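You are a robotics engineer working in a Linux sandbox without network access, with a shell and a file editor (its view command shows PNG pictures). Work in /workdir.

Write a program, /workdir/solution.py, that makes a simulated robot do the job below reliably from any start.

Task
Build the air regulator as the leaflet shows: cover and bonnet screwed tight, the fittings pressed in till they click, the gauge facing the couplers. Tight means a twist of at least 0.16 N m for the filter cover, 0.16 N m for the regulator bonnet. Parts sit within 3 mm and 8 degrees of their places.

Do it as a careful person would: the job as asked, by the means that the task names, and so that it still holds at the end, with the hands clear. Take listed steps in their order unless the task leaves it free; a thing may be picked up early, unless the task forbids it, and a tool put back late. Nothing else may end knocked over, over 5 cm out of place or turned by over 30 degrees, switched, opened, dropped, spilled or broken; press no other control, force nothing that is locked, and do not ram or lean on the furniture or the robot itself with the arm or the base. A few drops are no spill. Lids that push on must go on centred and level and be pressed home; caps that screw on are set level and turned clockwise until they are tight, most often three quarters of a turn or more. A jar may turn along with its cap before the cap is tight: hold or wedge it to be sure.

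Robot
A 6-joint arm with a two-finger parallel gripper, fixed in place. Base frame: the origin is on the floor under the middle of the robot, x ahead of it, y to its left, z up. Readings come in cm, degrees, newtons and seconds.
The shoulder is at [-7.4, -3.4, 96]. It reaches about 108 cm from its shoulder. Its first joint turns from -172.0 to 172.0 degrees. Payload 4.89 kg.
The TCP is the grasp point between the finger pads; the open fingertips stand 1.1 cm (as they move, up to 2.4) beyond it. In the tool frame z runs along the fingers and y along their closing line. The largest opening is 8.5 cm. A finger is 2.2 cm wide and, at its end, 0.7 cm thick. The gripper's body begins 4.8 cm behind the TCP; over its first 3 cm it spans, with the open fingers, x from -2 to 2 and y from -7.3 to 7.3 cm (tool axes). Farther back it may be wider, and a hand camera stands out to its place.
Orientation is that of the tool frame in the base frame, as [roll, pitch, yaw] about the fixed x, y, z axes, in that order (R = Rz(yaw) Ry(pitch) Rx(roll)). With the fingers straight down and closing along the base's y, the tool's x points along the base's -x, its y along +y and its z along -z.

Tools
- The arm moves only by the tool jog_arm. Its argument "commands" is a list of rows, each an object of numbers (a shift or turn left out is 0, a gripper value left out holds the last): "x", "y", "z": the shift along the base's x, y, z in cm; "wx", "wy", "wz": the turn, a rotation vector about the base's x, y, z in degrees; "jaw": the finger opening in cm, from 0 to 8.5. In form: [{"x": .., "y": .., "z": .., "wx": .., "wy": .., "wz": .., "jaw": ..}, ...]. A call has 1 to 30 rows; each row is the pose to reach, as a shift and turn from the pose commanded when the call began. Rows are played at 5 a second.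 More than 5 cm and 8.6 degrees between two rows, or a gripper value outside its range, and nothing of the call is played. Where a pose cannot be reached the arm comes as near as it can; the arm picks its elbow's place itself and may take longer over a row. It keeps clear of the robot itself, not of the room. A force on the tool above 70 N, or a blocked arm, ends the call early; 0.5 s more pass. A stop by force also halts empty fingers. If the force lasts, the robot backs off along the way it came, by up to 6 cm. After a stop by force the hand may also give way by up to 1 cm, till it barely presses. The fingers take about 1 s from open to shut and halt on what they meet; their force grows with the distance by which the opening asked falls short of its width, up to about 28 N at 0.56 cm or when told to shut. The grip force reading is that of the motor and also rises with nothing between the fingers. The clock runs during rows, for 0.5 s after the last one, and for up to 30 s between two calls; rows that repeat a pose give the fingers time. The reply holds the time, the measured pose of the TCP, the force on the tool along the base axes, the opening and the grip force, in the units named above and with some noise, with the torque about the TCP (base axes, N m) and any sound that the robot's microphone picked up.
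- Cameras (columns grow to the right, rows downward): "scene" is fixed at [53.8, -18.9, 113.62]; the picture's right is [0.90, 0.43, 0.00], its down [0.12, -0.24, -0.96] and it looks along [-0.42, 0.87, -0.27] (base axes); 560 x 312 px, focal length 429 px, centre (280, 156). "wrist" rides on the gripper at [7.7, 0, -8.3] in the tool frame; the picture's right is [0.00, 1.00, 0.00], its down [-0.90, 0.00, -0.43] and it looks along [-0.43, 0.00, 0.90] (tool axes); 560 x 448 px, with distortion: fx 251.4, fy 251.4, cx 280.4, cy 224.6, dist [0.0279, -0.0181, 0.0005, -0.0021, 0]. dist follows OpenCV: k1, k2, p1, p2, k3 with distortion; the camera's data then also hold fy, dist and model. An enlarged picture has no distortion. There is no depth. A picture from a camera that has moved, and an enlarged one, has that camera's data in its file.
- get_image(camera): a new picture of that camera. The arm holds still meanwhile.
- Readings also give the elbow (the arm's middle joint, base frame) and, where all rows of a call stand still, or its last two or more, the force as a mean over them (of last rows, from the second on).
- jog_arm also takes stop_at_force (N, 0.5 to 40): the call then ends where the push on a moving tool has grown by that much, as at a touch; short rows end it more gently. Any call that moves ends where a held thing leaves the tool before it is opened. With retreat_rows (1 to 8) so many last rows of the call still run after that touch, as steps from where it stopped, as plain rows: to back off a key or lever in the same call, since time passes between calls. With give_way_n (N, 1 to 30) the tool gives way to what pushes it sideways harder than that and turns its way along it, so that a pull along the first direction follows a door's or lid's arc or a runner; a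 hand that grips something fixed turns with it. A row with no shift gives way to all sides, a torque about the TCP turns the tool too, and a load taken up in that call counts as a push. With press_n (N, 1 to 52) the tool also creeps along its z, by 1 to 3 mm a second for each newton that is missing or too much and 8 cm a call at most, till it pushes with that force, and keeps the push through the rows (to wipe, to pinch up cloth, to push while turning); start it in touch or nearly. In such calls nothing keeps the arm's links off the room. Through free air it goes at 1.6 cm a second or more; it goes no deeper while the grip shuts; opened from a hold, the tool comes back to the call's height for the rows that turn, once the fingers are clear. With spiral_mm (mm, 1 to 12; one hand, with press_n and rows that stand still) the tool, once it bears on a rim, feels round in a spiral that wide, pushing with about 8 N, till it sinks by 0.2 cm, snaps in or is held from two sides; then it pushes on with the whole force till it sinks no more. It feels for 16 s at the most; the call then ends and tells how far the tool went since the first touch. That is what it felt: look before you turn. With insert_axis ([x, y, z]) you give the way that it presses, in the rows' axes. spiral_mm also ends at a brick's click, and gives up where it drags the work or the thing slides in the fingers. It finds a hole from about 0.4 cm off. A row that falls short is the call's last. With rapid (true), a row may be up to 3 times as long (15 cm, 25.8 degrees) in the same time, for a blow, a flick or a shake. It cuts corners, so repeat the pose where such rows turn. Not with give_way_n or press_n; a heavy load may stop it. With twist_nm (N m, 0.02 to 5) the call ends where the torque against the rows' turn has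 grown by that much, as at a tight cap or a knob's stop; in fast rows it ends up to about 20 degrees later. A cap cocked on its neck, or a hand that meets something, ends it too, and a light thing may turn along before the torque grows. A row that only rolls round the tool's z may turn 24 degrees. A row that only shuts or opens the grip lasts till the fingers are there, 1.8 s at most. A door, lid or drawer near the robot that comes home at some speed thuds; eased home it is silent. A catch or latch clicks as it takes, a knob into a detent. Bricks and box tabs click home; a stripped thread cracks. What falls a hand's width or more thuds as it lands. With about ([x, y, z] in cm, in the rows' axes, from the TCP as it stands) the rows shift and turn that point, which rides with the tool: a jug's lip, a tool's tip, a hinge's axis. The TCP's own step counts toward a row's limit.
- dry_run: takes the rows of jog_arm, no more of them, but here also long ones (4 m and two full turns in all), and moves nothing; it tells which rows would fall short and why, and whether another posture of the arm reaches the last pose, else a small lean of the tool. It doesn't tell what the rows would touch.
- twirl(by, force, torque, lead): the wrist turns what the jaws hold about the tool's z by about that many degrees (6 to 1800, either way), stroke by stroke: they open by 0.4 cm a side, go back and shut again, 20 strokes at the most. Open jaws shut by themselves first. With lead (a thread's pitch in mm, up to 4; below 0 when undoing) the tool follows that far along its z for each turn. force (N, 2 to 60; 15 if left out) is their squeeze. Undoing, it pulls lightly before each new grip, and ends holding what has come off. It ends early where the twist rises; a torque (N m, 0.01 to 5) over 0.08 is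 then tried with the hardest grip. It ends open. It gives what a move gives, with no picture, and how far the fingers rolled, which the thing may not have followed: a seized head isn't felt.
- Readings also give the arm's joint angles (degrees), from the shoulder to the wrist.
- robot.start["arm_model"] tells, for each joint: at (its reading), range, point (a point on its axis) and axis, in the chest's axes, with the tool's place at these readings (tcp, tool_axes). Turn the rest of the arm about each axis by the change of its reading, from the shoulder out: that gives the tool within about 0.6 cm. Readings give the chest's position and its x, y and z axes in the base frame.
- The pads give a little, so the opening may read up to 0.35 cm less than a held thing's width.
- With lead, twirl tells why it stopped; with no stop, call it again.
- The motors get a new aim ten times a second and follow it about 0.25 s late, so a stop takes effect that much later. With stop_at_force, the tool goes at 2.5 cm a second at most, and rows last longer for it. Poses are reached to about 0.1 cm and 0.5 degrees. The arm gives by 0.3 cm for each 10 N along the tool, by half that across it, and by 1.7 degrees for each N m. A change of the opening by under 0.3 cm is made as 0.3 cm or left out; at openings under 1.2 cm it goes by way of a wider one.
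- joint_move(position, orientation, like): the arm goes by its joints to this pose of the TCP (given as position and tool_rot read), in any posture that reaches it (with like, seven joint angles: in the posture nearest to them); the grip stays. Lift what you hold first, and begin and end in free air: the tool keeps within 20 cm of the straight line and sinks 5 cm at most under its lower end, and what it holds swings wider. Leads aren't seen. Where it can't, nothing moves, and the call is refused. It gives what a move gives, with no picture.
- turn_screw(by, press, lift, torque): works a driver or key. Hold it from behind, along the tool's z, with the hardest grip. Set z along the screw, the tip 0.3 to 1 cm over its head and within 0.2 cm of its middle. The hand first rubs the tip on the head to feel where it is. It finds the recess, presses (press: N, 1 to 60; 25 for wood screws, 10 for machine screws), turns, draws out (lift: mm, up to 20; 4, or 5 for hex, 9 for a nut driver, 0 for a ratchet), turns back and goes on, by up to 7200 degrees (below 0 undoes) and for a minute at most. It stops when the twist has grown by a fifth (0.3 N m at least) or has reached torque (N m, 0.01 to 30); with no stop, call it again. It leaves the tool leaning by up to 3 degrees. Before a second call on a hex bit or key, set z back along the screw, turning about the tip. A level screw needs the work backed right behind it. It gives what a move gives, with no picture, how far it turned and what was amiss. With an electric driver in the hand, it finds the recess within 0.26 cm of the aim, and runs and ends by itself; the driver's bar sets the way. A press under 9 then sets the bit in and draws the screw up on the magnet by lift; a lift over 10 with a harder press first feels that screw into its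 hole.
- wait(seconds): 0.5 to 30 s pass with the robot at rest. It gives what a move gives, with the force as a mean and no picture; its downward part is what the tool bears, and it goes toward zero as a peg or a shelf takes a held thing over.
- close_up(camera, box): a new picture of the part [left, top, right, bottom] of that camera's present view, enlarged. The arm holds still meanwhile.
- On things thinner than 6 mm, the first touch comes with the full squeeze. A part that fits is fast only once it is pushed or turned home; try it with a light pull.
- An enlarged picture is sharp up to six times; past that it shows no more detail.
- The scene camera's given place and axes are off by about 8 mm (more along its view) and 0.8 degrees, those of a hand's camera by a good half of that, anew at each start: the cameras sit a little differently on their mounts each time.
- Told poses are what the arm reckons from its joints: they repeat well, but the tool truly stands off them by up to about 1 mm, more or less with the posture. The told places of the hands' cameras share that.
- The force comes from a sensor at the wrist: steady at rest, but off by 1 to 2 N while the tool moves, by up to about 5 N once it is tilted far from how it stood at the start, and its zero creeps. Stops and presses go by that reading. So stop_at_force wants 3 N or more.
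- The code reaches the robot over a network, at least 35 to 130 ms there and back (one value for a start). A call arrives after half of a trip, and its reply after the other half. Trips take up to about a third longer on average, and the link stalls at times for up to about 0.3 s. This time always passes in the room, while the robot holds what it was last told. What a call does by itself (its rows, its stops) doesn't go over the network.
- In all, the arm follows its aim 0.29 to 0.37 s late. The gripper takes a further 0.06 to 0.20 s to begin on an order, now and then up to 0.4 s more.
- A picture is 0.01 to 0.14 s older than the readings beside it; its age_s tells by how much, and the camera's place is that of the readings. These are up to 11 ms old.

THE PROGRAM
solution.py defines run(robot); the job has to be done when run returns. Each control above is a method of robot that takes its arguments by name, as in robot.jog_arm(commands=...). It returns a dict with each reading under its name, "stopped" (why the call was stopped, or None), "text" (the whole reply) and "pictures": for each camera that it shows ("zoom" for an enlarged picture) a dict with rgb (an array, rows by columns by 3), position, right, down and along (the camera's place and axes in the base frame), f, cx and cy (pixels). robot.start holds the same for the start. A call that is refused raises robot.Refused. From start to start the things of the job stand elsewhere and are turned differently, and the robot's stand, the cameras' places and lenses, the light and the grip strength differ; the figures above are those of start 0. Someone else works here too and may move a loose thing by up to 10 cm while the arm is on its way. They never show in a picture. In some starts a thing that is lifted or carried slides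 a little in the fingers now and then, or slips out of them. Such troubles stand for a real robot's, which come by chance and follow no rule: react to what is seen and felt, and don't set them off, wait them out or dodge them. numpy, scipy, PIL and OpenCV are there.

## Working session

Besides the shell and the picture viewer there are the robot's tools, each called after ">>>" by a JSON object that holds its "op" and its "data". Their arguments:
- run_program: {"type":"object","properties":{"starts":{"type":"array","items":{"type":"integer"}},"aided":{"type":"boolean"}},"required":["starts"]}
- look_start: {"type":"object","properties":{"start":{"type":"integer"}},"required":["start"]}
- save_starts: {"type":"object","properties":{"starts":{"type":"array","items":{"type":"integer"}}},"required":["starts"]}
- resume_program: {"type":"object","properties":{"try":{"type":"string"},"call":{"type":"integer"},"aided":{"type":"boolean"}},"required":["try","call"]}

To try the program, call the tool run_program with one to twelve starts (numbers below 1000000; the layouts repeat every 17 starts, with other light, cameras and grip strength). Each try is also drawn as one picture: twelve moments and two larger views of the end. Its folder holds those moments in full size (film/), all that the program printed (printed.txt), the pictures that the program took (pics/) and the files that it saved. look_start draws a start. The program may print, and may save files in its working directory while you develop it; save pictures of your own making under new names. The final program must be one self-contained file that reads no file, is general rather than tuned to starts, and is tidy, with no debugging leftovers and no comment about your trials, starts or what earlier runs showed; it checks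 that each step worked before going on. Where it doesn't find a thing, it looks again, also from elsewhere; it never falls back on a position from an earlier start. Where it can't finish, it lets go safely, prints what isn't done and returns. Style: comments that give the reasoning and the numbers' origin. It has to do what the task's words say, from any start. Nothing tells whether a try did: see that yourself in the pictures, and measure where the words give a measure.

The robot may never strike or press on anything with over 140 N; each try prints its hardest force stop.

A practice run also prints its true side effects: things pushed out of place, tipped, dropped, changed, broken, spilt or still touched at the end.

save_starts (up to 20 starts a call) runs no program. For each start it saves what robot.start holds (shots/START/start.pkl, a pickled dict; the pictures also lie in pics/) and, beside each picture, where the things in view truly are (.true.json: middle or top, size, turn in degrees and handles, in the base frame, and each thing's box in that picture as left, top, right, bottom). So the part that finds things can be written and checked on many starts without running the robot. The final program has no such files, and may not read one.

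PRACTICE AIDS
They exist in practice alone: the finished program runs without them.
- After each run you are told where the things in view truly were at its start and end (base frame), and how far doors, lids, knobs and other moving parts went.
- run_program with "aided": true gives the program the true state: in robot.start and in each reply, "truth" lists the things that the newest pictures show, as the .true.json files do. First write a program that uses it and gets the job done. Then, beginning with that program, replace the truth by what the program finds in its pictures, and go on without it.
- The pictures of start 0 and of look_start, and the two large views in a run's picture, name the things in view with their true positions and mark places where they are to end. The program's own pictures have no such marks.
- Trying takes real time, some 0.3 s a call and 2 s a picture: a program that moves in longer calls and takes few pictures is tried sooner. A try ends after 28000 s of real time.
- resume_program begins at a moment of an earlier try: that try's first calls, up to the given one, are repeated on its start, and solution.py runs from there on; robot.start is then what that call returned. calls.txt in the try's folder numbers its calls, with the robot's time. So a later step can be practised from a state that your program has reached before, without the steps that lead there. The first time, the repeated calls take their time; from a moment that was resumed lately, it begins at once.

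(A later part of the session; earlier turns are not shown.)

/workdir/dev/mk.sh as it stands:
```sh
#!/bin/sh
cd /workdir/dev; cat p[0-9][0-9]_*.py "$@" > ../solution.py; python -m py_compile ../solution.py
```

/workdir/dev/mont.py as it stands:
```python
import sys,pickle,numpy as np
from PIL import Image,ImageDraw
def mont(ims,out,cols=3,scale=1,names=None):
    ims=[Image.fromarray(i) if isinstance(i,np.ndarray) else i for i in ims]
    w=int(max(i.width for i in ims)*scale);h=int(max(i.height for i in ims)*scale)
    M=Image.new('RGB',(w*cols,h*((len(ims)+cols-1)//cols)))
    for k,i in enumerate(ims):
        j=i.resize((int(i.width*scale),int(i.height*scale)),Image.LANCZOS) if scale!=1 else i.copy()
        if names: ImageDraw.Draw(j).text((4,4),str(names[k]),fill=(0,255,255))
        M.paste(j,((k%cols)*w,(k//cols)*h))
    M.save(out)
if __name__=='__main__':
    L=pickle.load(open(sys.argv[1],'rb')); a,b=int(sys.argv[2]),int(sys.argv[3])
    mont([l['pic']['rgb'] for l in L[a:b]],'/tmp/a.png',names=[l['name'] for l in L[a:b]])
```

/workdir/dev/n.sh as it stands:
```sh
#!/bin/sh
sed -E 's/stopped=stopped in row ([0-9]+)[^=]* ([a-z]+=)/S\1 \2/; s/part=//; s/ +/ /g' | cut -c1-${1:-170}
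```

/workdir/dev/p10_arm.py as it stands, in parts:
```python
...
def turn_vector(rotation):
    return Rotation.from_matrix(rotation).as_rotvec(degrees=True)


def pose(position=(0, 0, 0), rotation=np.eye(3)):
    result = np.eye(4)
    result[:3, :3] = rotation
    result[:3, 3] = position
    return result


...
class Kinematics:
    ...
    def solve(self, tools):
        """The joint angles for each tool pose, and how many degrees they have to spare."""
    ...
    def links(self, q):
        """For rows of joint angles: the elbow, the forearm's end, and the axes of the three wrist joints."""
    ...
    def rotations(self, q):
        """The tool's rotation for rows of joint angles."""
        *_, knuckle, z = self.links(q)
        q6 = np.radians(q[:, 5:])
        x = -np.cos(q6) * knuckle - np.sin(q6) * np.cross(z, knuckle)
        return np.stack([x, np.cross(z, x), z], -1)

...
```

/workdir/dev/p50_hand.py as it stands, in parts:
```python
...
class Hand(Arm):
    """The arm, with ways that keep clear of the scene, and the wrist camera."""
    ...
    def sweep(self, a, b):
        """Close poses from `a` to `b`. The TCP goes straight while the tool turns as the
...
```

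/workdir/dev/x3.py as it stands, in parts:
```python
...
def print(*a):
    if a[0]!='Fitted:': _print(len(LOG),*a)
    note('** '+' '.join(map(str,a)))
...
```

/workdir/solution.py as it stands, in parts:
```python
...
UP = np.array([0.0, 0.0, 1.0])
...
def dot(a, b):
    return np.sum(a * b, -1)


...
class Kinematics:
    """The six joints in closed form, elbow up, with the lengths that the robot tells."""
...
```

```bash
cd /workdir/dev; sed -n 301,700p p70_job.py
```

```text
        if (hand.tool - hand.aim)[2, 3] > 0.1:
            hand.go([shifted(hand.aim, UP * (hand.tool - hand.aim)[2, 3])])
        self.scene.places[part], hand.held = hand.tool @ hand.grip, None
        hand.go([hand.aim] * 3, hand.width + LETTING_GO)
        top = carry(self.scene.places[part], part.points)[:, 2].max()
        lowest = carry(hand.aim, outline(hand.jaw)[:, :3])[:, 2].min()
        hand.go(line(hand.aim, shifted(hand.aim, UP * max(1, top - lowest + 1)), 1.0))

    def lay_down(self, tool):
        """Lower the held part to the tool pose `tool`, or till it touches, and let it go."""
        hand = self.hand
        hand.travel(shifted(tool, UP * max(2, hand.cruising(tool, outline(hand.gap, hand.held, hand.grip)))))
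        hand.go(line(hand.aim, shifted(tool, UP * 1.0), 0.5) + line(shifted(tool, UP * 1.0), tool, 0.15),
                stop_at_force=4)
        self.let_go()

    def put_back(self):
        """After a trouble, leave a held part where it was taken, or failing that right below the hand."""
        hand = self.hand
        try:
            if hand.held is not None:
                self.rise()
                self.lay_down(self.taken_at)
        except Trouble:
            if hand.held is not None:
                drop = carry(hand.tool @ hand.grip, hand.held.points)[:, 2].min() - self.scene.table
                hand.go(line(hand.aim, shifted(hand.aim, -UP * drop), 0.3), stop_at_force=4)
                self.let_go()

    # -- Setting in -----------------------------------------------------------

    def entry(self, part):
        """The height at which a part's lower end can first meet something in its port."""
        tops = [other.seat + other.length for other in self.scene.fitted if other.port == part.port]
        return max(tops + [NECK_HEIGHT if part.port in NECKS else 0.0])

    def aim_at_port(self, planner):
        """Hold the part over its port, as the pictures from there show both. Returns its pose when set in."""
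        hand, scene, part = self.hand, self.scene, self.hand.held
        for _ in range(4):
            planner.refresh()
            seat = planner.seat_for(hand.grip, hand.width, hand.aim)
            if seat is None:
                raise Trouble(f"there is no room to set the {part.name} in")
            over = shifted(seat, UP * (self.entry(part) + 2 - release_height(part))) @ inverse(hand.grip)
            hand.travel(shifted(over, UP * max(0, hand.cruising(over, outline(hand.gap, part, hand.grip)))))
            block, grip = scene.block, hand.grip
            picture = hand.shoot(around(scene.port(part.port)[:3, 3], 7))
            hiders = fingers(hand.tool, hand.gap) + solids_of(part, hand.tool @ grip)
            if not self.lookout.fit_block([picture], hiders):
                self.lookout.look_at_block(hiders)
                continue
            self.check_grip()
            seat = scene.block @ inverse(block) @ seat
            distance, angle = gap_between(over, shifted(seat, UP * (self.entry(part) + 2 - release_height(part)))
                                          @ inverse(hand.grip))
            if distance < 0.4 and angle < 3:
                return seat
        raise Trouble(f"the {part.name} does not stay still over its port")

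    def set_in(self, planner):
        """Lower the held part into its port and let it go."""
        hand, part = self.hand, self.hand.held
        entry, release = self.entry(part), release_height(part)
        # A cap goes down till it rests on its thread.
        beyond = 0.2 if part.kind == "cap" else 0.0

        def height():
            return self.scene.over_block(hand.tool @ hand.grip)

        def caught():
            return release + 0.27 < height() < entry + 0.15

        for _ in range(3):
            goal = shifted(self.aim_at_port(planner), -UP * beyond) @ inverse(hand.grip)
            near = shifted(goal, UP * (entry + 0.4 - release + beyond))
            above = shifted(goal, UP * (hand.aim - goal)[2, 3])
            hand.go([above])
            stopped = hand.go(line(above, near, 0.5) + line(near, goal, 0.15), stop_at_force=4)
            note("lowered", part=part.name, stopped=stopped, height=height(), force=hand.force)
            # A chamfer takes 7 N to draw the loose block into line, and an O-ring 9 N to enter.
            # The arm gives under that, so it is told to go the rest of the way once more.
            stopped = None
            for _ in range(3):
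                if caught() and not stopped:
                    stopped = hand.go(line(hand.aim, shifted(hand.aim, UP * (goal - hand.tool)[2, 3]), 0.1),
                                      stop_at_force=13)
                    note("firmer", stopped=stopped, height=height(), force=hand.force)
            if caught():
                hand.go([hand.aim] * 2, press_n=12, spiral_mm=4, insert_axis=[0, 0, -1])
                hand.aim = hand.tool
                note("spiral", height=height(), force=hand.force, text=hand.reply["stopped"])
            if height() <= release + 0.27:
                return self.let_go()
            self.rise()
        raise Trouble(f"the {part.name} does not go into its port")

    def shove(self, part):
        """Move a part that the fingers cannot get round into the open, with their shut tips."""
        hand, place = self.hand, self.scene.places[part]
        tool, move = Planner(hand, part).shove(place)
        if tool is None:
            raise Trouble(f"the {part.name} cannot be taken where it lies")
        note("shove", move=move, tool=tool)
        hand.travel(shifted(tool, UP * max(2, hand.cruising(tool, outline(0.0)))), 0.0)
        touched = hand.go(line(hand.aim, tool, 0.2), stop_at_force=4)
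        start = shifted(hand.aim, -UP * 0.2) if touched else tool  # the arm's give turns 0.2 cm into 5 N
        hand.go([start] * 2 + line(start, shifted(start, move), 0.25), stop_at_force=8 + 5 * bool(touched))
        note("shoved", force=hand.force, stopped=hand.reply["stopped"], tool=hand.tool)
        self.scene.places[part] = shifted(place, (hand.tool - tool)[:3, 3] * (1, 1, 0))
        self.rise()

    def make_room(self, part):
        """Lay a neighbour aside that keeps the fingers from the part, or else shove the part."""
        scene = self.scene
        here = carry(scene.places[part], part.middle)
        near = [other for other in scene.places if other is not part and other not in scene.fitted
                and math.dist(here, carry(scene.places[other], other.middle)) < 7]
        for other in sorted(near, key=lambda other: math.dist(here, carry(scene.places[other], other.middle))):
            planner = Planner(self.hand, other)
            _, grasp, goal = planner.detour(planner.picks(scene.places[other]), away=here)
            if grasp is not None:
                self.take(other, grasp)
                return self.lay_down(goal @ inverse(grasp.grip))
        self.shove(part)

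    def bring(self, part):
        """Find the part, lay it down anew where that is needed, and set it in."""
        scene = self.scene
        for relaid in range(4):
            self.lookout.find(part)
            if part in scene.fitted:
                return
            planner = Planner(self.hand, part)
            picks = planner.picks(scene.places[part])
            score, grasp = planner.direct(picks)
            note("plan", part=part.name, picks=len(picks), score=score, lean=grasp and grasp.lean,
                 bite=grasp and grasp.bite, place=scene.places[part])
            if grasp is None or (score < Planner.GOOD and not relaid):
                better, first, goal = planner.detour(picks)
                note("detour", score=better, width=first and first.width, lean=first and first.lean)
                if better > score + 0.3:
                    self.take(part, first)
                    self.lay_down(goal @ inverse(first.grip))
                    continue
            if grasp is None:
                self.make_room(part)
                continue
            self.take(part, grasp)
            self.set_in(planner)
            return self.lookout.check(part)
        raise Trouble(f"the {part.name} does not come to lie well")

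    # -- Making fast ----------------------------------------------------------

    def come_over(self, part, tools, gap, costs=0.0):
        """Go over the one of these plumb poses that leaves most room. Returns that pose."""
        hand, planner = self.hand, Planner(self.hand, part)
        q, _ = hand.kinematics.solve(np.concatenate([[hand.aim], tools]))
        merits = merit(planner.room(tools, gap)) - 0.0007 * np.abs(q[1:] - q[0]).sum(1) - costs
        if merits.max() == -np.inf:
            raise Trouble(f"there is no room over the {part.name}")
        tool = tools[merits.argmax()]
        top = carry(self.scene.places[part], UP * part.length)[2]
        hand.travel(shifted(tool, UP * (top + 1.5 + fingertip(gap) - tool[2, 3])), gap)
        return tool

    def plumb(self, part, height, gap):
        """The tool straight over the part, with the fingertips at that height on it."""
        return self.scene.places[part] @ pose(UP * (height + fingertip(gap)), frame(-UP, (1, 0, 0)))

    def push(self, part, force):
        """Push straight down, up to that force. The arm gives by 0.03 cm for each newton."""
        hand = self.hand
        depth = self.above_seat(part) + 0.03 * force + 0.8
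        stopped = hand.go(line(hand.aim, shifted(hand.aim, -UP * depth), max(0.1, depth / 29)), stop_at_force=force)
        note("pushed", part=part.name, stopped=stopped, heard=hand.reply.get("heard"), force=hand.force,
             height=hand.tool[2, 3] - self.scene.block[2, 3])
        return stopped

    def press(self, part):
        """Press a fitting home with the shut fingertips."""
        hand = self.hand
        tool = self.come_over(part, spins(self.plumb(part, part.length + 0.3, 0), 15), 0.0)
        for force in (22, 32, 45):
            hand.go(line(hand.aim, tool, 0.5), stop_at_force=6)
            felt = self.push(part, force)
            hand.go(line(hand.aim, shifted(tool, UP), 1.0))
            if self.has_clicked():
                self.scene.places[part] = shifted(self.scene.places[part], -UP * self.above_seat(part))
                return
        # A push fit takes 30 N at most: if it lies on its seat now, only the sound was missed.
        self.lookout.check(part)
        if not felt or self.above_seat(part) > 0.2:
            raise Trouble(f"the {part.name} did not click")
        print(f"The {part.name} is on its seat, but no click was heard.")

    def face_gauge(self):
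        """Take the gauge by its flat faces, turn its dial to the front and press it home."""
        hand, scene, hold = self.hand, self.scene, GAUGE.holds[1]
        place = scene.places[GAUGE]
        tools = spins(self.plumb(GAUGE, 4.2, hold.width) @ pose(rotation=turn(UP * 90)), 180)
        ends = scene.port("gauge", scene.over_block(place)) @ inverse(place) @ tools
        (q, _), (q_end, spare) = hand.kinematics.solve(tools), hand.kinematics.solve(ends)
        costs = 0.005 * np.abs(q_end - q).sum(1) + np.where(spare > 3, 0, np.inf)
        tool = self.come_over(GAUGE, tools, hold.width + 1.6, costs)
        self.close_on(GAUGE, tool, hold.width)
        end = scene.port("gauge", scene.over_block(place)) @ inverse(place) @ tool
        hand.go(thinned(tool, hand.sweep(tool, end)) + [end], twist_nm=0.3)
        note("turned", stopped=hand.reply["stopped"], torque=hand.reply["wrist_torque"])
        scene.places[GAUGE] = hand.tool @ inverse(tool) @ place
        if not self.has_clicked() and self.dial_error() < 4:
            self.push(GAUGE, 22)
        hand.go([hand.aim] * 3, hold.width + 1.2)
        hand.go(line(hand.aim, shifted(hand.aim, UP * 4), 1.0))
        self.lookout.check(GAUGE)
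        if self.dial_error() > 4:
            raise Trouble("the gauge does not face the couplers")

    def screw(self, part):
        """Screw a cap on from above till the wrist feels the twist."""
        hand, hold = self.hand, part.holds[0]
        planner = Planner(hand, part)
        # Between strokes the fingers open by up to 1 cm a side, and they go all the way round.
        for bite in (2.6, 2.2, 1.9, 1.6, 1.3):
            tools = spins(self.plumb(part, hold.line[-1, 2] - bite, hold.width), 15)
            rooms = planner.room(pose(-UP * THREAD) @ tools, hold.width + 2)
            if rooms[rooms > -1].min(initial=1) > LEAST_ROOM:
                break
        tool = self.come_over(part, tools, hold.width + 1.4)
        self.close_on(part, tool, hold.width)
        if part is self.cocked:
            # Turned back, it drops level onto its thread.
            hand.twirl(by=-720, force=20, lead=-self.PITCH)
            hand.go(line(hand.aim, shifted(hand.aim, UP * (tool - hand.aim)[2, 3]), 0.15), stop_at_force=4)
        tight = any("torque asked" in hand.twirl(by=600, force=20, torque=self.TWIST, lead=self.PITCH)
                    for _ in range(4))
        hand.go(line(hand.aim, shifted(hand.aim, UP * 5), 1.0))
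        self.lookout.check(part)
        self.cocked = part if tight and self.above_seat(part) > 0.25 else None
        if not tight or self.cocked:
            raise Trouble(f"the {part.name} is not screwed home")

    def has_clicked(self):
        return self.hand.clicks > self.clicks

    def above_seat(self, part):
        return self.scene.over_block(self.scene.places[part]) - part.seat

    def dial_error(self):
        return angle_between(self.scene.places[GAUGE][:3, 0], self.scene.port("gauge")[:3, 0])

    def is_placed(self, part):
        """Whether the newest look showed the part within the task's 3 mm and half of its 8 degrees."""
        return (part in self.scene.fitted and abs(self.above_seat(part)) < 0.3
                and (part is not GAUGE or self.dial_error() < 4))

    def install(self, part):
        if part in self.scene.fitted:
            self.lookout.check(part)
        else:
            self.clicks = self.hand.clicks
            self.bring(part)
        if part is GAUGE and not (self.has_clicked() and self.is_placed(part)):
            self.face_gauge()
        if part.kind == "cap":
            self.screw(part)
        elif part.kind == "fitting" and not (self.has_clicked() and self.is_placed(part)):
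            self.press(part)
        if not self.is_placed(part):
            raise Trouble(f"the {part.name} is not down on its seat")


def persist(step, tries, recover=lambda: None):
    """Run a step till it goes through without trouble."""
    for left in reversed(range(tries)):
        try:
            return step()
        except Trouble as trouble:
            print("Trouble:", trouble)
            with contextlib.suppress(Trouble):
                recover()
            if not left:
                raise


def run(robot):
    hand = Hand(robot)
    lookout, undone = Lookout(hand), list(PARTS)
    try:
        persist(lookout.set_up, 3)
        persist(lookout.survey, 2)
        fitter = Fitter(hand, lookout)
        for _ in range(3):
            for part in list(undone):
                persist(functools.partial(fitter.install, part), 8, fitter.put_back)
                undone.remove(part)
                print("Fitted:", part.name)
            # The last look, from well above the block, also leaves the hand clear of it.
            outer = [part for part in PARTS if part.kind != "insert"]
            with contextlib.suppress(Trouble):
                lookout.check(*outer)
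            undone = [part for part in outer if not fitter.is_placed(part)]
            if not undone:
                break
    except Trouble as trouble:
        print("Stopped:", trouble)
    print("Not done: " + ", ".join(part.name for part in undone) if undone else "The regulator is built.")
```

```bash
cd /workdir/dev; ./mk.sh x3.py; wc -l ../solution.py; ls /workdir /workdir/runs; nproc
```

```text
2202 ../solution.py
/workdir:
__pycache__
dev
pics
runs
shots
solution.py
start0

/workdir/runs:
002_start1
003_start7
004_start7
005_start7
006_start7
007_start0
007_start1
007_start2
007_start3
008_start0
008_start10
008_start11
008_start12
008_start13
008_start3
008_start4
008_start5
008_start6
008_start7
008_start8
008_start9
009_start0
010_start0
011_start0
011_start1
011_start5
011_start7
013_start3
014_start10
014_start11
014_start13
014_start15
014_start16
014_start2
014_start4
014_start6
015_start2
016_start17
016_start18
016_start20
016_start21
016_start22
016_start23
016_start24
016_start25
017_start24
018_start24
019_start20
020_start26
020_start27
020_start28
020_start29
021_start27
2
```

>>> {"op": "run_program", "data": {"starts": [30,31], "aided": true}}

```text
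start 30: the program ran to its end; ended at 873 s after 347 calls; force stops 0; side effects: none; picture: runs/022_start30/film.png
truly, at the start (base frame, cm): filter element middle [40.1, 71.8, 76.0], turned -152.0 degrees; valve plunger middle [39.6, 62.2, 76.5], turned -32.0 degrees; coil spring middle [35.6, 37.1, 75.5], turned -50.0 degrees; hose nipple middle [19.0, 70.9, 74.9], turned -31.0 degrees; red coupler middle [20.3, 38.7, 75.1], turned 173.0 degrees; yellow coupler middle [7.8, 45.2, 75.1], turned 149.0 degrees; blue coupler middle [35.3, 20.3, 75.1], turned 73.0 degrees; safety valve middle [40.3, 28.5, 74.9], turned -96.0 degrees; pressure gauge middle [66.5, 30.0, 75.1], turned 40.0 degrees; filter cover middle [32.0, 86.1, 76.1], turned -1.0 degrees; regulator bonnet middle [59.1, 35.4, 75.9], turned -19.0 degrees; regulator block middle [36.1, 50.2, 75.9], turned -45.0 degrees; wooden stand middle [50.6, 32.9, 75.1], turned -45.0 degrees; wooden stand middle [18.7, 64.7, 75.1], turned -45.0 degrees; leaflet middle [60.1, 73.9, 87.3], turned -45.0 degrees
truly, at the end (base frame, cm): red coupler middle [20.3, 38.7, 75.1], turned 173.0 degrees; yellow coupler middle [7.8, 45.2, 75.1], turned 149.0 degrees; blue coupler middle [35.3, 20.3, 75.1], turned 73.0 degrees; safety valve middle [39.5, 42.2, 78.3], turned -53.0 degrees; pressure gauge middle [42.5, 46.5, 78.9], turned -45.0 degrees; regulator bonnet middle [37.6, 51.5, 80.0], turned -32.0 degrees; wooden stand middle [50.6, 32.9, 75.1], turned -45.0 degrees; regulator block middle [36.0, 50.2, 75.9], turned -45.0 degrees
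284 Trouble: the fingers met something on the way to the blue coupler
293 Trouble: the fingers met something on the way to the blue coupler
302 Trouble: the fingers met something on the way to the blue coupler
311 Trouble: the fingers met something on the way to the blue coupler
320 Trouble: the fingers met something on the way to the blue coupler
329 Trouble: the fingers met something on the way to the blue coupler
338 Trouble: the fingers met something on the way to the blue coupler
347 Trouble: the fingers met something on the way to the blue coupler
347 Stopped: the fingers met something on the way to the blue coupler
347 Not done: blue coupler, yellow coupler, red coupler
cpu 138 calls 347

start 31: the program ran to its end; ended at 862 s after 353 calls; force stops 0; side effects: none; picture: runs/022_start31/film.png
truly, at the start (base frame, cm): filter element middle [41.1, 80.0, 76.0], turned 118.0 degrees; valve plunger middle [60.8, 51.7, 76.5], turned -20.0 degrees; coil spring middle [63.7, 45.3, 75.5], turned 29.0 degrees; hose nipple middle [10.5, 77.7, 74.9], turned -119.0 degrees; red coupler middle [41.6, 71.5, 75.1], turned 42.0 degrees; yellow coupler middle [26.3, 47.9, 75.1], turned 50.0 degrees; blue coupler middle [45.6, 32.3, 75.1], turned -50.0 degrees; safety valve middle [46.6, 69.4, 74.9], turned 167.0 degrees; pressure gauge middle [36.4, 46.9, 75.1], turned -37.0 degrees; filter cover middle [28.0, 83.0, 76.1], turned -94.0 degrees; regulator bonnet middle [56.4, 58.0, 75.9], turned -26.0 degrees; cylinder liner middle [82.7, 22.6, 76.5], turned -45.0 degrees
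truly, at the end (base frame, cm): hose nipple middle [28.0, 68.0, 77.9], turned 142.0 degrees; red coupler middle [30.9, 65.1, 78.0], turned 156.0 degrees; yellow coupler middle [33.9, 62.2, 78.0], turned -160.0 degrees; blue coupler middle [36.8, 59.3, 78.0], turned -162.0 degrees; safety valve middle [39.7, 56.4, 78.3], turned -34.0 degrees; pressure gauge middle [42.6, 60.8, 78.9], turned -45.0 degrees; filter cover middle [32.7, 70.7, 79.5], turned -151.0 degrees; regulator bonnet middle [37.7, 65.7, 80.0], turned -59.0 degrees; wooden stand middle [50.6, 47.0, 75.1], turned -45.0 degrees; regulator block middle [36.0, 64.4, 75.9], turned -45.0 degrees; leaflet middle [61.9, 83.1, 87.3], turned -37.0 degrees; wooden stand middle [18.7, 78.8, 75.1], turned -45.0 degrees
353 The regulator is built.
cpu 125 calls 353
```

```bash
cd /workdir; grep -n -A14 'Fitted: hose' runs/022_start30/notes.txt | dev/n.sh 260; grep -E 'plan|detour' runs/022_start30/notes.txt | dev/n.sh 200 | head -20; tail -30 runs/022_start30/calls.txt | cut -c1-250; ls runs/022_start30 runs/022_start30/film
```

```text
111:275 711 ** Fitted: hose nipple 
112-279 716 plan blue coupler picks=302 score=2.95 lean=25 bite=1.94 place=@[36.02, 22.68, 75.09] z[-0.29, -0.96, 0.0]
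113-281 725 hover blue coupler score=0.88 distance=0.06 angle=0.23 place=@[35.98, 22.63, 75.09] z[-0.29, -0.96, 0.0] TRUE [35.3, 20.3, 75.1] yaw 73.0 tilt 90 err [-0.07, -0.16, -0.01]
114-284 730 ** Trouble: the fingers met something on the way to the blue coupler 
115-288 737 plan blue coupler picks=302 score=2.95 lean=25 bite=1.94 place=@[36.05, 22.68, 75.09] z[-0.29, -0.96, 0.0]
116-290 745 hover blue coupler score=0.89 distance=0.07 angle=0.30 place=@[35.97, 22.66, 75.09] z[-0.29, -0.96, 0.0] TRUE [35.3, 20.3, 75.1] yaw 73.0 tilt 90 err [-0.08, -0.14, -0.01]
117-293 751 ** Trouble: the fingers met something on the way to the blue coupler 
118-297 758 plan blue coupler picks=302 score=2.95 lean=25 bite=1.94 place=@[36.03, 22.69, 75.09] z[-0.29, -0.96, 0.0]
119-299 766 hover blue coupler score=0.90 distance=0.06 angle=0.16 place=@[35.98, 22.65, 75.09] z[-0.29, -0.96, 0.0] TRUE [35.3, 20.3, 75.1] yaw 73.0 tilt 90 err [-0.07, -0.14, -0.01]
120-302 771 ** Trouble: the fingers met something on the way to the blue coupler 
121-306 778 plan blue coupler picks=302 score=2.95 lean=25 bite=1.94 place=@[36.03, 22.69, 75.09] z[-0.29, -0.96, 0.0]
122-308 786 hover blue coupler score=0.89 distance=0.07 angle=0.16 place=@[35.97, 22.65, 75.09] z[-0.29, -0.96, 0.0] TRUE [35.3, 20.3, 75.1] yaw 73.0 tilt 90 err [-0.08, -0.14, -0.01]
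123-311 792 ** Trouble: the fingers met something on the way to the blue coupler 
124-315 798 plan blue coupler picks=302 score=2.95 lean=25 bite=1.94 place=@[36.05, 22.67, 75.09] z[-0.29, -0.96, 0.0]
125-317 807 hover blue coupler score=0.88 distance=0.07 angle=0.12 place=@[35.98, 22.65, 75.09] z[-0.29, -0.96, 0.0] TRUE [35.3, 20.3, 75.1] yaw 73.0 tilt 90 err [-0.07, -0.14, -0.01]
 30 58 plan filter element picks=1532 score=3.37 lean=0 bite=2.28 place=@[40.06, 71.71, 73.99] z[0.0, 0.0, 1.0]
 51 94 plan filter cover picks=300 score=-inf lean=None bite=None place=@[29.33, 86.07, 76.09] z[1.0, -0.03, 0.0]
 51 94 detour score=3.18 width=4.20 lean=0
 66 139 plan filter cover picks=489 score=3.13 lean=45 bite=3.06 place=@[25.86, 85.92, 76.09] z[0.77, -0.64, 0.0]
 98 282 plan valve plunger picks=1309 score=3.05 lean=0 bite=1.55 place=@[39.56, 62.17, 73.99] z[0.0, 0.0, 1.0]
120 320 plan coil spring picks=1379 score=3.39 lean=0 bite=2.76 place=@[35.57, 37.04, 73.99] z[0.0, 0.0, 1.0]
141 355 plan regulator bonnet picks=714 score=3.14 lean=30 bite=2.26 place=@[56.02, 36.39, 75.89] z[0.94, -0.33, 0.0]
174 507 plan pressure gauge picks=480 score=3.00 lean=45 bite=1.94 place=@[64.26, 32.58, 75.09] z[0.64, -0.77, 0.0]
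208 576 plan safety valve picks=181 score=2.69 lean=-20 bite=1.85 place=@[37.57, 29.57, 75.09] z[0.92, -0.4, -0.06]
236 632 plan hose nipple picks=19 score=-inf lean=None bite=None place=@[16.86, 72.17, 74.94] z[0.86, -0.51, 0.0]
236 632 detour score=2.59 width=5.00 lean=0
251 660 plan hose nipple picks=227 score=2.54 lean=-20 bite=1.16 place=@[29.72, 72.6, 74.94] z[0.77, -0.64, 0.0]
279 716 plan blue coupler picks=302 score=2.95 lean=25 bite=1.94 place=@[36.02, 22.68, 75.09] z[-0.29, -0.96, 0.0]
288 737 plan blue coupler picks=302 score=2.95 lean=25 bite=1.94 place=@[36.05, 22.68, 75.09] z[-0.29, -0.96, 0.0]
297 758 plan blue coupler picks=302 score=2.95 lean=25 bite=1.94 place=@[36.03, 22.69, 75.09] z[-0.29, -0.96, 0.0]
306 778 plan blue coupler picks=302 score=2.95 lean=25 bite=1.94 place=@[36.03, 22.69, 75.09] z[-0.29, -0.96, 0.0]
315 798 plan blue coupler picks=302 score=2.95 lean=25 bite=1.94 place=@[36.05, 22.67, 75.09] z[-0.29, -0.96, 0.0]
324 819 plan blue coupler picks=304 score=3.09 lean=25 bite=2.20 place=@[36.01, 22.69, 75.09] z[-0.28, -0.96, 0.0]
333 839 plan blue coupler picks=302 score=2.95 lean=25 bite=1.94 place=@[36.03, 22.68, 75.09] z[-0.29, -0.96, 0.0]
342 859 plan blue coupler picks=302 score=2.95 lean=25 bite=1.94 place=@[36.02, 22.71, 75.09] z[-0.29, -0.96, 0.0]
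318 807.7 s jog_arm
319 810.4 s jog_arm
320 811.7 s jog_arm
321 816.5 s jog_arm
322 816.6 s close_up
323 818.7 s jog_arm
324 818.8 s close_up
325 826.7 s jog_arm
326 826.8 s close_up
327 828.0 s jog_arm
328 830.5 s jog_arm
329 831.8 s jog_arm
330 836.6 s jog_arm
331 836.7 s close_up
332 838.8 s jog_arm
333 838.8 s close_up
334 846.6 s jog_arm
335 846.7 s close_up
336 847.9 s jog_arm
337 850.6 s jog_arm
338 851.9 s jog_arm
339 856.6 s jog_arm
340 856.7 s close_up
341 858.8 s jog_arm
342 858.9 s close_up
343 867.4 s jog_arm
344 867.5 s close_up
345 868.7 s jog_arm
346 871.2 s jog_arm
347 872.5 s jog_arm
runs/022_start30:
calls.txt
film
film.png
log2.pkl
notes.txt
pics
printed.txt
solution.py

runs/022_start30/film:
00_0s.png
01_25s.png
02_56s.png
03_85s.png
04_133s.png
05_167s.png
06_290s.png
07_345s.png
08_494s.png
09_615s.png
10_725s.png
11_873s.png
```

View /workdir/runs/022_start30/film.png

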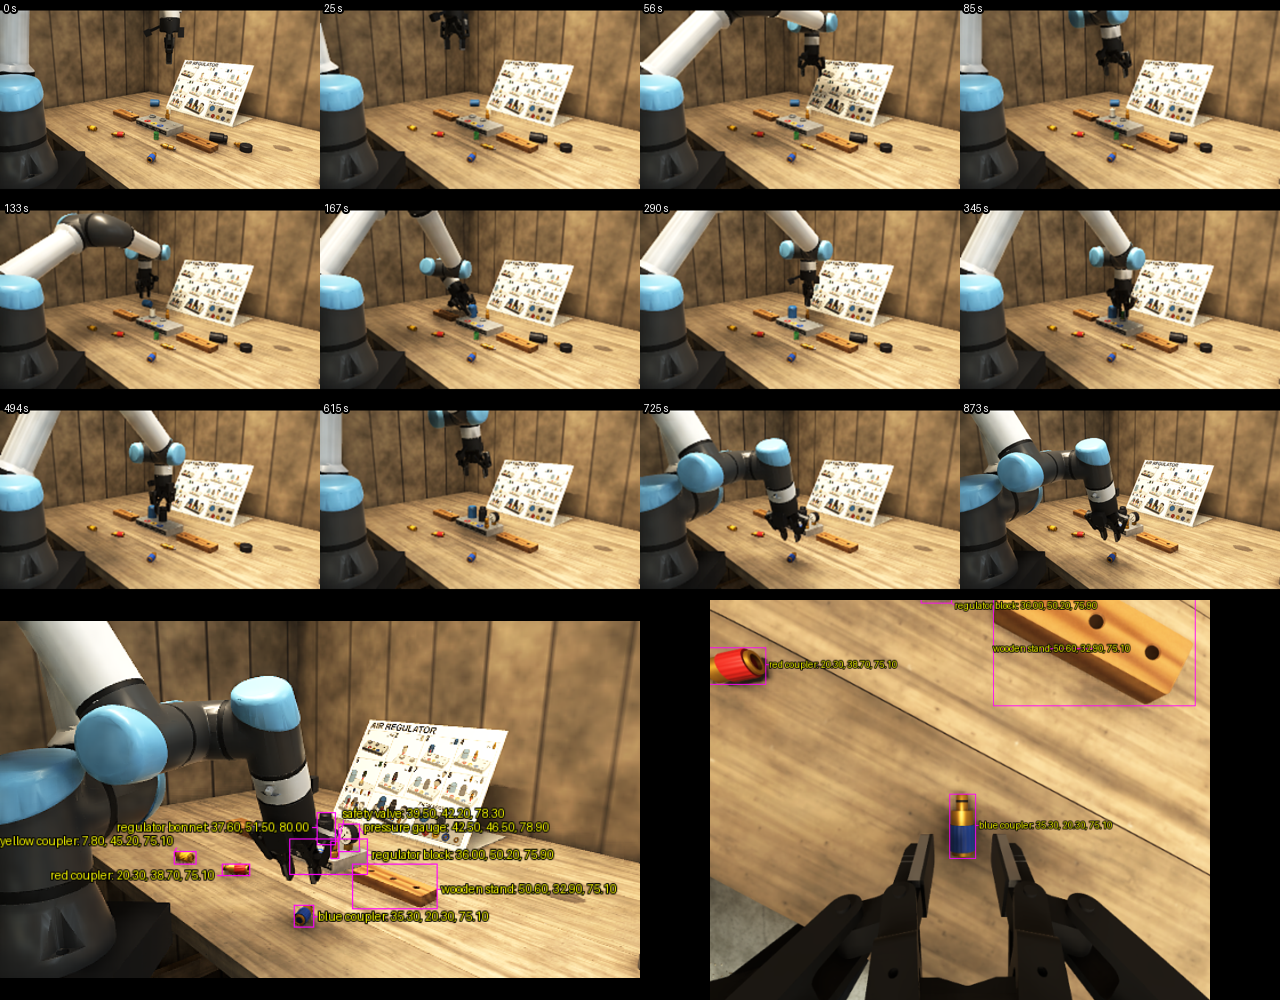

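```bash
cd /workdir; cat > /tmp/l.py <<'E'
import pickle,sys,numpy as np
d=pickle.load(open(sys.argv[1]+'/log2.pkl','rb'))
for i in range(int(sys.argv[2]),int(sys.argv[3])):
    n,k,r=d['log'][i]
    print(i+1,n,{a:(len(b),b[-1]) if a=='commands' else b for a,b in k.items()}, r.get('position'), r.get('joint angles'), r.get('wrist_force'), r.get('stopped'))
E
python /tmp/l.py runs/022_start30 279 285; python - <<'E'
import pickle
d=pickle.load(open('/workdir/runs/022_start30/log2.pkl','rb'))
print(d['log'][282][2]['text'][:1200])
print(d['start']['chest position'], d['start']['arm_model'])
E
```

```text
280 jog_arm {'commands': (21, {'x': -9.2573, 'y': 6.9486, 'z': -10.028, 'wx': 19.1343, 'wy': 26.3461, 'wz': -138.6316, 'jaw': 3.3000000000000003})} [34.87, 18.62, 83.31] [-10.7, -9.5, 0.0, 157.2, 150.4, 65.0, 96.9] [0.4, -0.7, 1.6] None
281 close_up {'camera': 'wrist', 'box': [217, 200, 345, 303]} None None None None
282 jog_arm {'commands': (1, {'x': -0.0399, 'y': 0.1218, 'z': 0.0, 'wx': -0.112, 'wy': -0.2172, 'wz': 0.1664})} [34.84, 18.82, 83.31] [-10.2, -9.3, 0.0, 157.2, 150.7, 65.0, 97.4] [0.1, -1.5, 1.3] None
283 jog_arm {'commands': (13, {'x': 0.0, 'y': 0.0, 'z': -6.4752, 'wx': 0.0, 'wy': 0.0, 'wz': 0.0}), 'stop_at_force': 6} [34.85, 18.81, 79.29] [-10.2, 4.2, 0.0, 159.7, 166.7, 65.0, 97.3] [0.3, -0.9, 1.7] None
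284 jog_arm {'commands': (3, {'x': 0.0, 'y': 0.0, 'z': 4.0737, 'wx': 0.0, 'wy': 0.0, 'wz': 0.0})} [34.8, 18.8, 83.32] [-9.9, -9.4, 0.0, 157.4, 151.5, 65.4, 97.7] [0.5, -0.3, 1.4] None
285 jog_arm {'commands': (20, {'x': 2.5343, 'y': 2.8728, 'z': 9.9607, 'wx': -19.0028, 'wy': -26.6098, 'wz': 138.6735, 'jaw': 8.5})} [37.39, 21.65, 93.32] [13.7, -10.8, 0.0, 131.8, 120.9, 89.5, -21.0] [0.4, -0.5, -0.6] None
time: 729.0
position: [34.85, 18.81, 79.29]
tool_rot: [-179.7, -25.1, 73.0]
wrist_force: [0.3, -0.9, 1.7]
wrist_torque: [0.04, 0.04, 0.06]
finger_gap: 3.32
grip_force: 0.1
joint angles: [-10.2, 4.2, 0.0, 159.7, 166.7, 65.0, 97.3]
elbow: [9.2, 0.1, 138.41]
out of reach, approached as far as the arm can: row 9 (row 9: the arm would meet the robot's body; short by 0.4 cm and 0.0 degrees)
joints allow a turn about the tool's z of: [70.0, -270.0]
chest position: [-0.01, 0.01, 95.99]
chest axes: [[1.0, 0.0, 0.0], [0.0, 1.0, 0.0], [0.0, 0.0, 1.0]]
[-0.01, 0.01, 95.99] {'at': [37.07, 6.6, 0.0, 98.21, 104.78, 90.0, 37.04], 'range': [[-170.0, 170.0], [-95.0, 112.0], [0.0, 0.0], [2.0, 164.0], [-66.0, 273.0], [-170.0, 170.0], [-175.0, 175.0]], 'point': [[6.0, 0.0, 0.0], [-2.32, 11.01, 0.0], [-2.32, 11.01, 0.0], [9.48, 3.5, 42.22], [39.71, 26.35, 32.2], [32.06, 36.48, 32.2], [40.03, 42.51, 22.19]], 'axis': [[0.0, 0.0, 1.0], [-0.6028, 0.7979, 0.0], [0.0, 0.0, 0.0], [-0.6028, 0.7979, 0.0], [0.6028, -0.7979, 0.0], [-0.7979, -0.6028, 0.0005], [-0.0004, -0.0002, -1.0]], 'slides': [False, False, False, False, False, False, False], 'tcp': [40.03, 42.5, 7.99], 'tool_axes': [[-1.0, -0.0005, 0.0004], [-0.0005, 1.0, -0.0002], [-0.0004, -0.0002, -1.0]]}
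```

```bash
cd /workdir; sed -n '/^def run/,$p' runs/021_start27/solution.py | tail -50; head -c 1500 runs/021_start27/printed.txt; ls runs/021_start27
```

```text
def run(robot):
    hand = Hand(robot)
    lookout, undone = Lookout(hand), list(PARTS)
    try:
        persist(lookout.set_up, 3)
        persist(lookout.survey, 2)
        fitter = Fitter(hand, lookout)
        for _ in range(3):
            for part in list(undone):
                persist(functools.partial(fitter.install, part), 8, fitter.put_back)
                undone.remove(part)
                print("Fitted:", part.name)
            # The last look, from well above the block, also leaves the hand clear of it.
            outer = [part for part in PARTS if part.kind != "insert"]
            with contextlib.suppress(Trouble):
                lookout.check(*outer)
            undone = [part for part in outer if not fitter.is_placed(part)]
            if not undone:
                break
    except Trouble as trouble:
        print("Stopped:", trouble)
    print("Not done: " + ", ".join(part.name for part in undone) if undone else "The regulator is built.")

def run(robot):
    import pickle
    hand=Hand(robot); K=hand.kinematics; rng=np.random.default_rng(0); out=[]
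    def fk(q):
        q=np.array([q],float); e,end,ac,kn,z=K.links(q); R=K.rotations(q)[0]
        return pose((end+K.offset*ac+K.knuckle*kn+K.hand*z)[0],R)
    for n in range(900):
        q=[rng.uniform(20,90),rng.uniform(10,45),rng.uniform(70,135),rng.uniform(60,230),rng.choice([rng.uniform(130,168),rng.uniform(12,168)]),rng.uniform(-170,170)]
        t=fk(q)
        if t[2,2]>0.1 or t[2,3]<70: continue
        qs,sp=K.solve([t])
        if sp[0]<2 or np.abs(qs[0]-q).max()>1: continue
        rows=hand.sweep(hand.aim,t); rows=[rows[int(k)] for k in np.linspace(len(rows)/10,len(rows)-1,10)]
        rows=[dict(zip(("x","y","z","wx","wy","wz"),map(float,[*(p[:3,3]-hand.aim[:3,3]),*turn_vector(p[:3,:3]@hand.aim[:3,:3].T)]))) for p in rows]
        try: r=robot.dry_run(commands=rows); out.append((q,t,r['text']))
        except robot.Refused as e: out.append((q,t,'REF '+str(e)))
    pickle.dump((out,robot.start['arm_model']),open('dry.pkl','wb')); print(len(out))
767
calls.txt
dry.pkl
film
film.png
pics
printed.txt
solution.py
```

```bash
cd /workdir/dev; cat > x6.py <<'E'

def run(robot):
    import pickle
    hand=Hand(robot); K=hand.kinematics; rng=np.random.default_rng(0); out=[]
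    def fk(q):
        q=np.array([q],float); e,end,ac,kn,z=K.links(q); R=K.rotations(q)[0]
        return pose((end+K.offset*ac+K.knuckle*kn+K.hand*z)[0],R)
    while len(out)<1500:
        q=[rng.uniform(-25,125),rng.uniform(-40,80),rng.uniform(125,161),rng.uniform(60,270),rng.uniform(25,146),rng.uniform(-170,170)]
        t=fk(q)
        if t[2,2]>-0.4 or t[2,3]<74.5 or t[2,3]>105: continue
        if (t[0,3]+t[1,3])/2**.5<26: continue
        qs,sp=K.solve([t])
        if sp[0]<0 or np.abs(qs[0]-q).max()>1: continue
        # by way of a pose farther out
        q0=list(q); q0[2]=110; q0[1]=5; q0[3]=115
        a=hand.sweep(hand.aim,fk(q0))
        if a is None: continue
        rows=[a[int(k)] for k in np.linspace(len(a)/6,len(a)-1,6)]+[fk(np.array(q0)+(np.array(q)-q0)*k) for k in (.3,.6,.8,1)]
        rows=[dict(zip(("x","y","z","wx","wy","wz"),map(float,[*(p[:3,3]-hand.aim[:3,3]),*turn_vector(p[:3,:3]@hand.aim[:3,:3].T)]))) for p in rows]
        try: r=robot.dry_run(commands=rows); out.append((q,t,r['text']))
        except robot.Refused as e: out.append((q,t,'REF '+str(e)))
    pickle.dump((out,robot.start),open('dry.pkl','wb')); print(len(out))
E
./mk.sh x6.py
```

```text
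(no output)
```

>>> {"op": "run_program", "data": {"starts": [30], "aided": true}}

```text
start 30: the program ran to its end; ended at 161 s after 1500 calls; force stops 0; side effects: none; picture: runs/023_start30/film.png
truly, at the start (base frame, cm): filter element middle [40.1, 71.8, 76.0], turned -152.0 degrees; valve plunger middle [39.6, 62.2, 76.5], turned -32.0 degrees; coil spring middle [35.6, 37.1, 75.5], turned -50.0 degrees; hose nipple middle [19.0, 70.9, 74.9], turned -31.0 degrees; red coupler middle [20.3, 38.7, 75.1], turned 173.0 degrees; yellow coupler middle [7.8, 45.2, 75.1], turned 149.0 degrees; blue coupler middle [35.3, 20.3, 75.1], turned 73.0 degrees; safety valve middle [40.3, 28.5, 74.9], turned -96.0 degrees; pressure gauge middle [66.5, 30.0, 75.1], turned 40.0 degrees; filter cover middle [32.0, 86.1, 76.1], turned -1.0 degrees; regulator bonnet middle [59.1, 35.4, 75.9], turned -19.0 degrees; regulator block middle [36.1, 50.2, 75.9], turned -45.0 degrees; wooden stand middle [50.6, 32.9, 75.1], turned -45.0 degrees; wooden stand middle [18.7, 64.7, 75.1], turned -45.0 degrees; leaflet middle [60.1, 73.9, 87.3], turned -45.0 degrees
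truly, at the end (base frame, cm): filter element middle [40.1, 71.8, 76.0], turned -152.0 degrees; valve plunger middle [39.6, 62.2, 76.5], turned -32.0 degrees; coil spring middle [35.6, 37.1, 75.5], turned -50.0 degrees; hose nipple middle [19.0, 70.9, 74.9], turned -31.0 degrees; red coupler middle [20.3, 38.7, 75.1], turned 173.0 degrees; yellow coupler middle [7.8, 45.2, 75.1], turned 149.0 degrees; blue coupler middle [35.3, 20.3, 75.1], turned 73.0 degrees; safety valve middle [40.3, 28.5, 74.9], turned -96.0 degrees; pressure gauge middle [66.5, 30.0, 75.1], turned 40.0 degrees; filter cover middle [32.0, 86.1, 76.1], turned -1.0 degrees; regulator bonnet middle [59.1, 35.4, 75.9], turned -19.0 degrees; regulator block middle [36.1, 50.2, 75.9], turned -45.0 degrees; wooden stand middle [50.6, 32.9, 75.1], turned -45.0 degrees; wooden stand middle [18.7, 64.7, 75.1], turned -45.0 degrees; leaflet middle [60.1, 73.9, 87.3], turned -45.0 degrees
1500
```

```bash
cd /workdir/dev; ./mk.sh x3.py; cat > e13.py <<'E'
import sys,pickle,re,collections; sys.path.insert(0,'/workdir')
from solution import *
out,start=pickle.load(open('/workdir/runs/023_start30/dry.pkl','rb'))
K=Kinematics(start)
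print(collections.Counter(re.sub(r'[-\d.]+','#',o[2])[:150] for o in out).most_common(8))
q=np.array([o[0] for o in out]); T=np.array([o[1] for o in out])
bad=np.array(['row 10' in o[2] for o in out])
el,end,ac,kn,z=K.links(q)
d=end-K.base; r=dot(d,np.cross(ac,UP)); h=d[:,2]
for hh in range(20,-26,-3):
    print('%4d'%hh,' '.join('%5s'%('%d/%d'%(bad[m].sum(),m.sum()) if m.any() else '') for rr in range(6,38,2) for m in [(h>=hh)&(h<hh+3)&(r>=rr)&(r<rr+2)]))
print('    ',' '.join('%5d'%rr for rr in range(6,38,2)))
E
python e13.py
```

```text
0 [('every row is in reach', 1231), ("would fall short: row # (row #: the arm would meet the robot's body; short by # cm and # degrees; no clear posture reaches the last pose from here; it", 85), ('would fall short: row #, #, #, #, # (row #: joint # at its end (# is at the shoulder); short by # cm and # degrees; another posture of the arm reaches', 72), ('would fall short: row #, #, #, #, #, # (row #: joint # at its end (# is at the shoulder); short by # cm and # degrees; another posture of the arm reac', 26), ("would fall short: row #, # (row #: the arm would meet the robot's body; short by # cm and # degrees; no clear posture reaches the last pose from here;", 18), ('would fall short: row #, #, #, #, # (row #: joint # at its end (# is at the shoulder); short by # cm and # degrees; no clear posture reaches the last ', 17), ('would fall short: row #, #, # (row #: joint # at its end (# is at the shoulder); short by # cm and # degrees; another posture of the arm reaches the l', 11), ("would fall short: row #, #, # (row #: the arm would meet the robot's body; short by # cm and # degrees; no clear posture reaches the last pose from he", 11)]Traceback (most recent call last):
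  File "/workdir/dev/e13.py", line 5, in <module>
    print(collections.Counter(re.sub(r'[-\d.]+','#',o[2])[:150] for o in out).most_common(8))
    ~~~~~^^^^^^^^^^^^^^^^^^^^^^^^^^^^^^^^^^^^^^^^^^^^^^^^^^^^^^^^^^^^^^^^^^^^^^^^^^^^^^^^^^^^
  File "/workdir/solution.py", line 2192, in print
    note('** '+' '.join(map(str,a)))
    ~~~~^^^^^^^^^^^^^^^^^^^^^^^^^^^^
  File "/workdir/solution.py", line 2178, in note
    s.f.write('%3d %5.0f %s %s%s\n'%(len(LOG),s.t,what,' '.join(a+'='+fmt(b) for a,b in k.items()),tr)); s.f.flush()
    ^^^
AttributeError: 'NoneType' object has no attribute 'f'
```

```bash
cd /workdir/dev; head -20 lib.py; cat > e13.py <<'E'
import sys,pickle,re,collections,builtins; sys.path.insert(0,'/workdir')
from solution import *
print=builtins.print
out,start=pickle.load(open('/workdir/runs/023_start30/dry.pkl','rb'))
K=Kinematics(start)
out=[o for o in out if 'at its end' not in o[2]]
q=np.array([o[0] for o in out]); T=np.array([o[1] for o in out])
bad=np.array(["robot's body" in o[2] for o in out])
print(len(out),bad.sum(), [o[2][:100] for o in out if "robot's body" not in o[2] and 'every row' not in o[2]][:5])
el,end,ac,kn,z=K.links(q)
d=end-K.base; r=dot(d,np.cross(ac,UP)); h=d[:,2]
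for hh in range(20,-26,-3):
    print('%4d'%hh,' '.join('%5s'%('%d/%d'%(bad[m].sum(),m.sum()) if m.any() else '') for rr in range(6,38,2) for m in [(h>=hh)&(h<hh+3)&(r>=rr)&(r<rr+2)]))
print('    ',' '.join('%5d'%rr for rr in range(6,38,2)))
m=bad&(r>17)
print(np.round(np.c_[q[m],r[m],h[m],T[m][:,:3,3]],0))
E
python e13.py
```

```text
import pickle,glob,sys,time,json
for f in sorted(glob.glob('/workdir/dev/p[0-9][0-9]_*.py')): exec(compile(open(f).read(),f,'exec'))
from mont import mont
np.set_printoptions(precision=3,suppress=True,linewidth=200)
def runs():
    for f in sorted(glob.glob('/workdir/runs/00[78]_*/log.pkl')): yield f.split('/')[-2],pickle.load(open(f,'rb'))
def draw(rgb,pic,shape,place,col=(0,255,0),k=1,hidden=None):
    im=np.ascontiguousarray(rgb) if k==1 else cv2.resize(rgb,None,fx=k,fy=k,interpolation=cv2.INTER_CUBIC)
    pts,_=shape.edges(carry(inverse(place),pic.eye),0.12); w=carry(place,pts)
    if hidden is not None: w=w[~hidden(w,pic.eye)]
    for p in pic.project(w):
        x,y=np.round((p+.5)*k-.5).astype(int)
        if 0<=x<im.shape[1] and 0<=y<im.shape[0]: im[y,x]=col
    return im
BY={p.name:p for p in PARTS}
def logs(pat):
    for f in sorted(glob.glob('/workdir/runs/'+pat+'/log.pkl')): yield f.split('/')[-2],pickle.load(open(f,'rb'))
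def tagged(L,t): return [r for n,k,r in L if r.get('tag')==t]
def rgb(r): return r['pictures']['zoom']['rgb']
1350 119 []
  20               0/2   1/4   1/3   1/4         3/5   0/9   0/7   0/5   0/6   0/4                  
  17         2/2   1/7   2/9   1/5   2/6   1/6   0/4  0/12   0/4   0/8  0/10  0/13   0/6            
  14   1/2  4/10   0/5   0/8  3/10  2/14   1/7   0/4  0/11   0/8   0/6  0/16   0/7  0/12   0/1      
  11   4/5  5/13   2/6  5/15  3/17  1/17  1/11  0/14  0/16  0/13   0/5   0/9  0/11  0/10   0/9      
   8         1/1   7/7  2/12   1/8  0/14  0/12   0/7  0/15  0/10  0/13   0/9   0/9   0/9  0/14   0/2
   5                    6/12   0/9  0/12  0/17  0/10  0/12  0/10  1/11  0/15  0/18   0/6  1/12   0/3
   2                     2/3  3/20  0/12  0/12  0/14  0/13   0/8   0/9  0/11   0/6  0/14  0/13  0/13
  -1                     2/2  1/14  0/14   0/9  0/11  0/11   0/3   0/7  0/12   0/9   0/6  0/17  0/11
  -4                     4/4  1/11   0/7  0/17   0/6  0/13   0/9   1/7   0/8   0/5   0/3   0/7   0/8
  -7                    8/10  2/12   0/5  0/13   0/6   0/8   0/5   0/6   0/2   0/9   0/4   0/6   0/3
 -10                     3/3   1/4   0/7   0/6   0/3   0/3   0/7   0/4   0/5   0/5   0/3   0/3   0/2
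 -13         1/1               6/6   1/5   2/4   0/2   0/1   0/4   0/4         0/3   0/1   0/4   0/1
 -16                     1/1   2/2               2/4   0/1   0/6         0/2   0/1   0/1   0/1      
 -19                           1/1               0/2               0/1   0/1                        
 -22                                                   0/1                                          
 -25                                                                                                
         6     8    10    12    14    16    18    20    22    24    26    28    30    32    34    36
[[  58.  -19.  139.  121.  142.   49.   20.   21.   27.   23.  102.]
 [  45.  -19.  146.  157.  110.  140.   18.   17.   29.   30.   98.]
 [  77.  -16.  131.  134.   91.  118.   24.   24.    3.   43.  100.]
 [  94.  -18.  138.  143.  132.   41.   21.   21.    6.   37.  105.]
 [  72.   16.  140.  159.  146.   48.   27.    5.   24.   34.   88.]
 [  50.  -19.  142.  141.   84.   64.   19.   19.   17.   38.   96.]
 [  50.  -25.  136.  104.  126. -107.   19.   25.   24.   19.  100.]
 [  39.  -24.  140.  126.  101.  110.   18.   22.   25.   27.   96.]
 [  71.   22.  129.  149.  146.   45.   35.    5.   26.   40.   87.]
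 [ 106.   34.  140.  226.  139.  -86.   28.   -4.   -2.   46.   91.]
 [ 100.  -18.  138.  135.  135.  154.   21.   21.    3.   35.  103.]
 [  45.   53.  148.  245.   41.  -50.   20.  -11.   10.   49.   81.]
 [  96.   -8.  150.  188.  118.   19.   18.   11.   -0.   40.  100.]
 [  52.  -25.  136.  126.   74.   -9.   19.   24.   11.   39.  100.]
 [  55.  -20.  145.  132.  130.  -20.   18.   18.   25.   23.   97.]
 [  52.  -18.  146.  153.  124.   -3.   18.   16.   28.   28.   98.]
 [  41.  -23.  136.  112.   66.  -25.   20.   24.   13.   37.   97.]
 [  54.   58.  145.  259.   78.  -70.   20.  -13.   18.   48.   77.]
 [  47.   58.  146.  240.  143.  -24.   20.  -13.   35.   23.   77.]
 [  91.  -13.  147.  151.  117.  159.   19.   14.    3.   35.   92.]
 [  66.   55.  150.  247.  136.  139.   18.  -11.   25.   32.   79.]]
```

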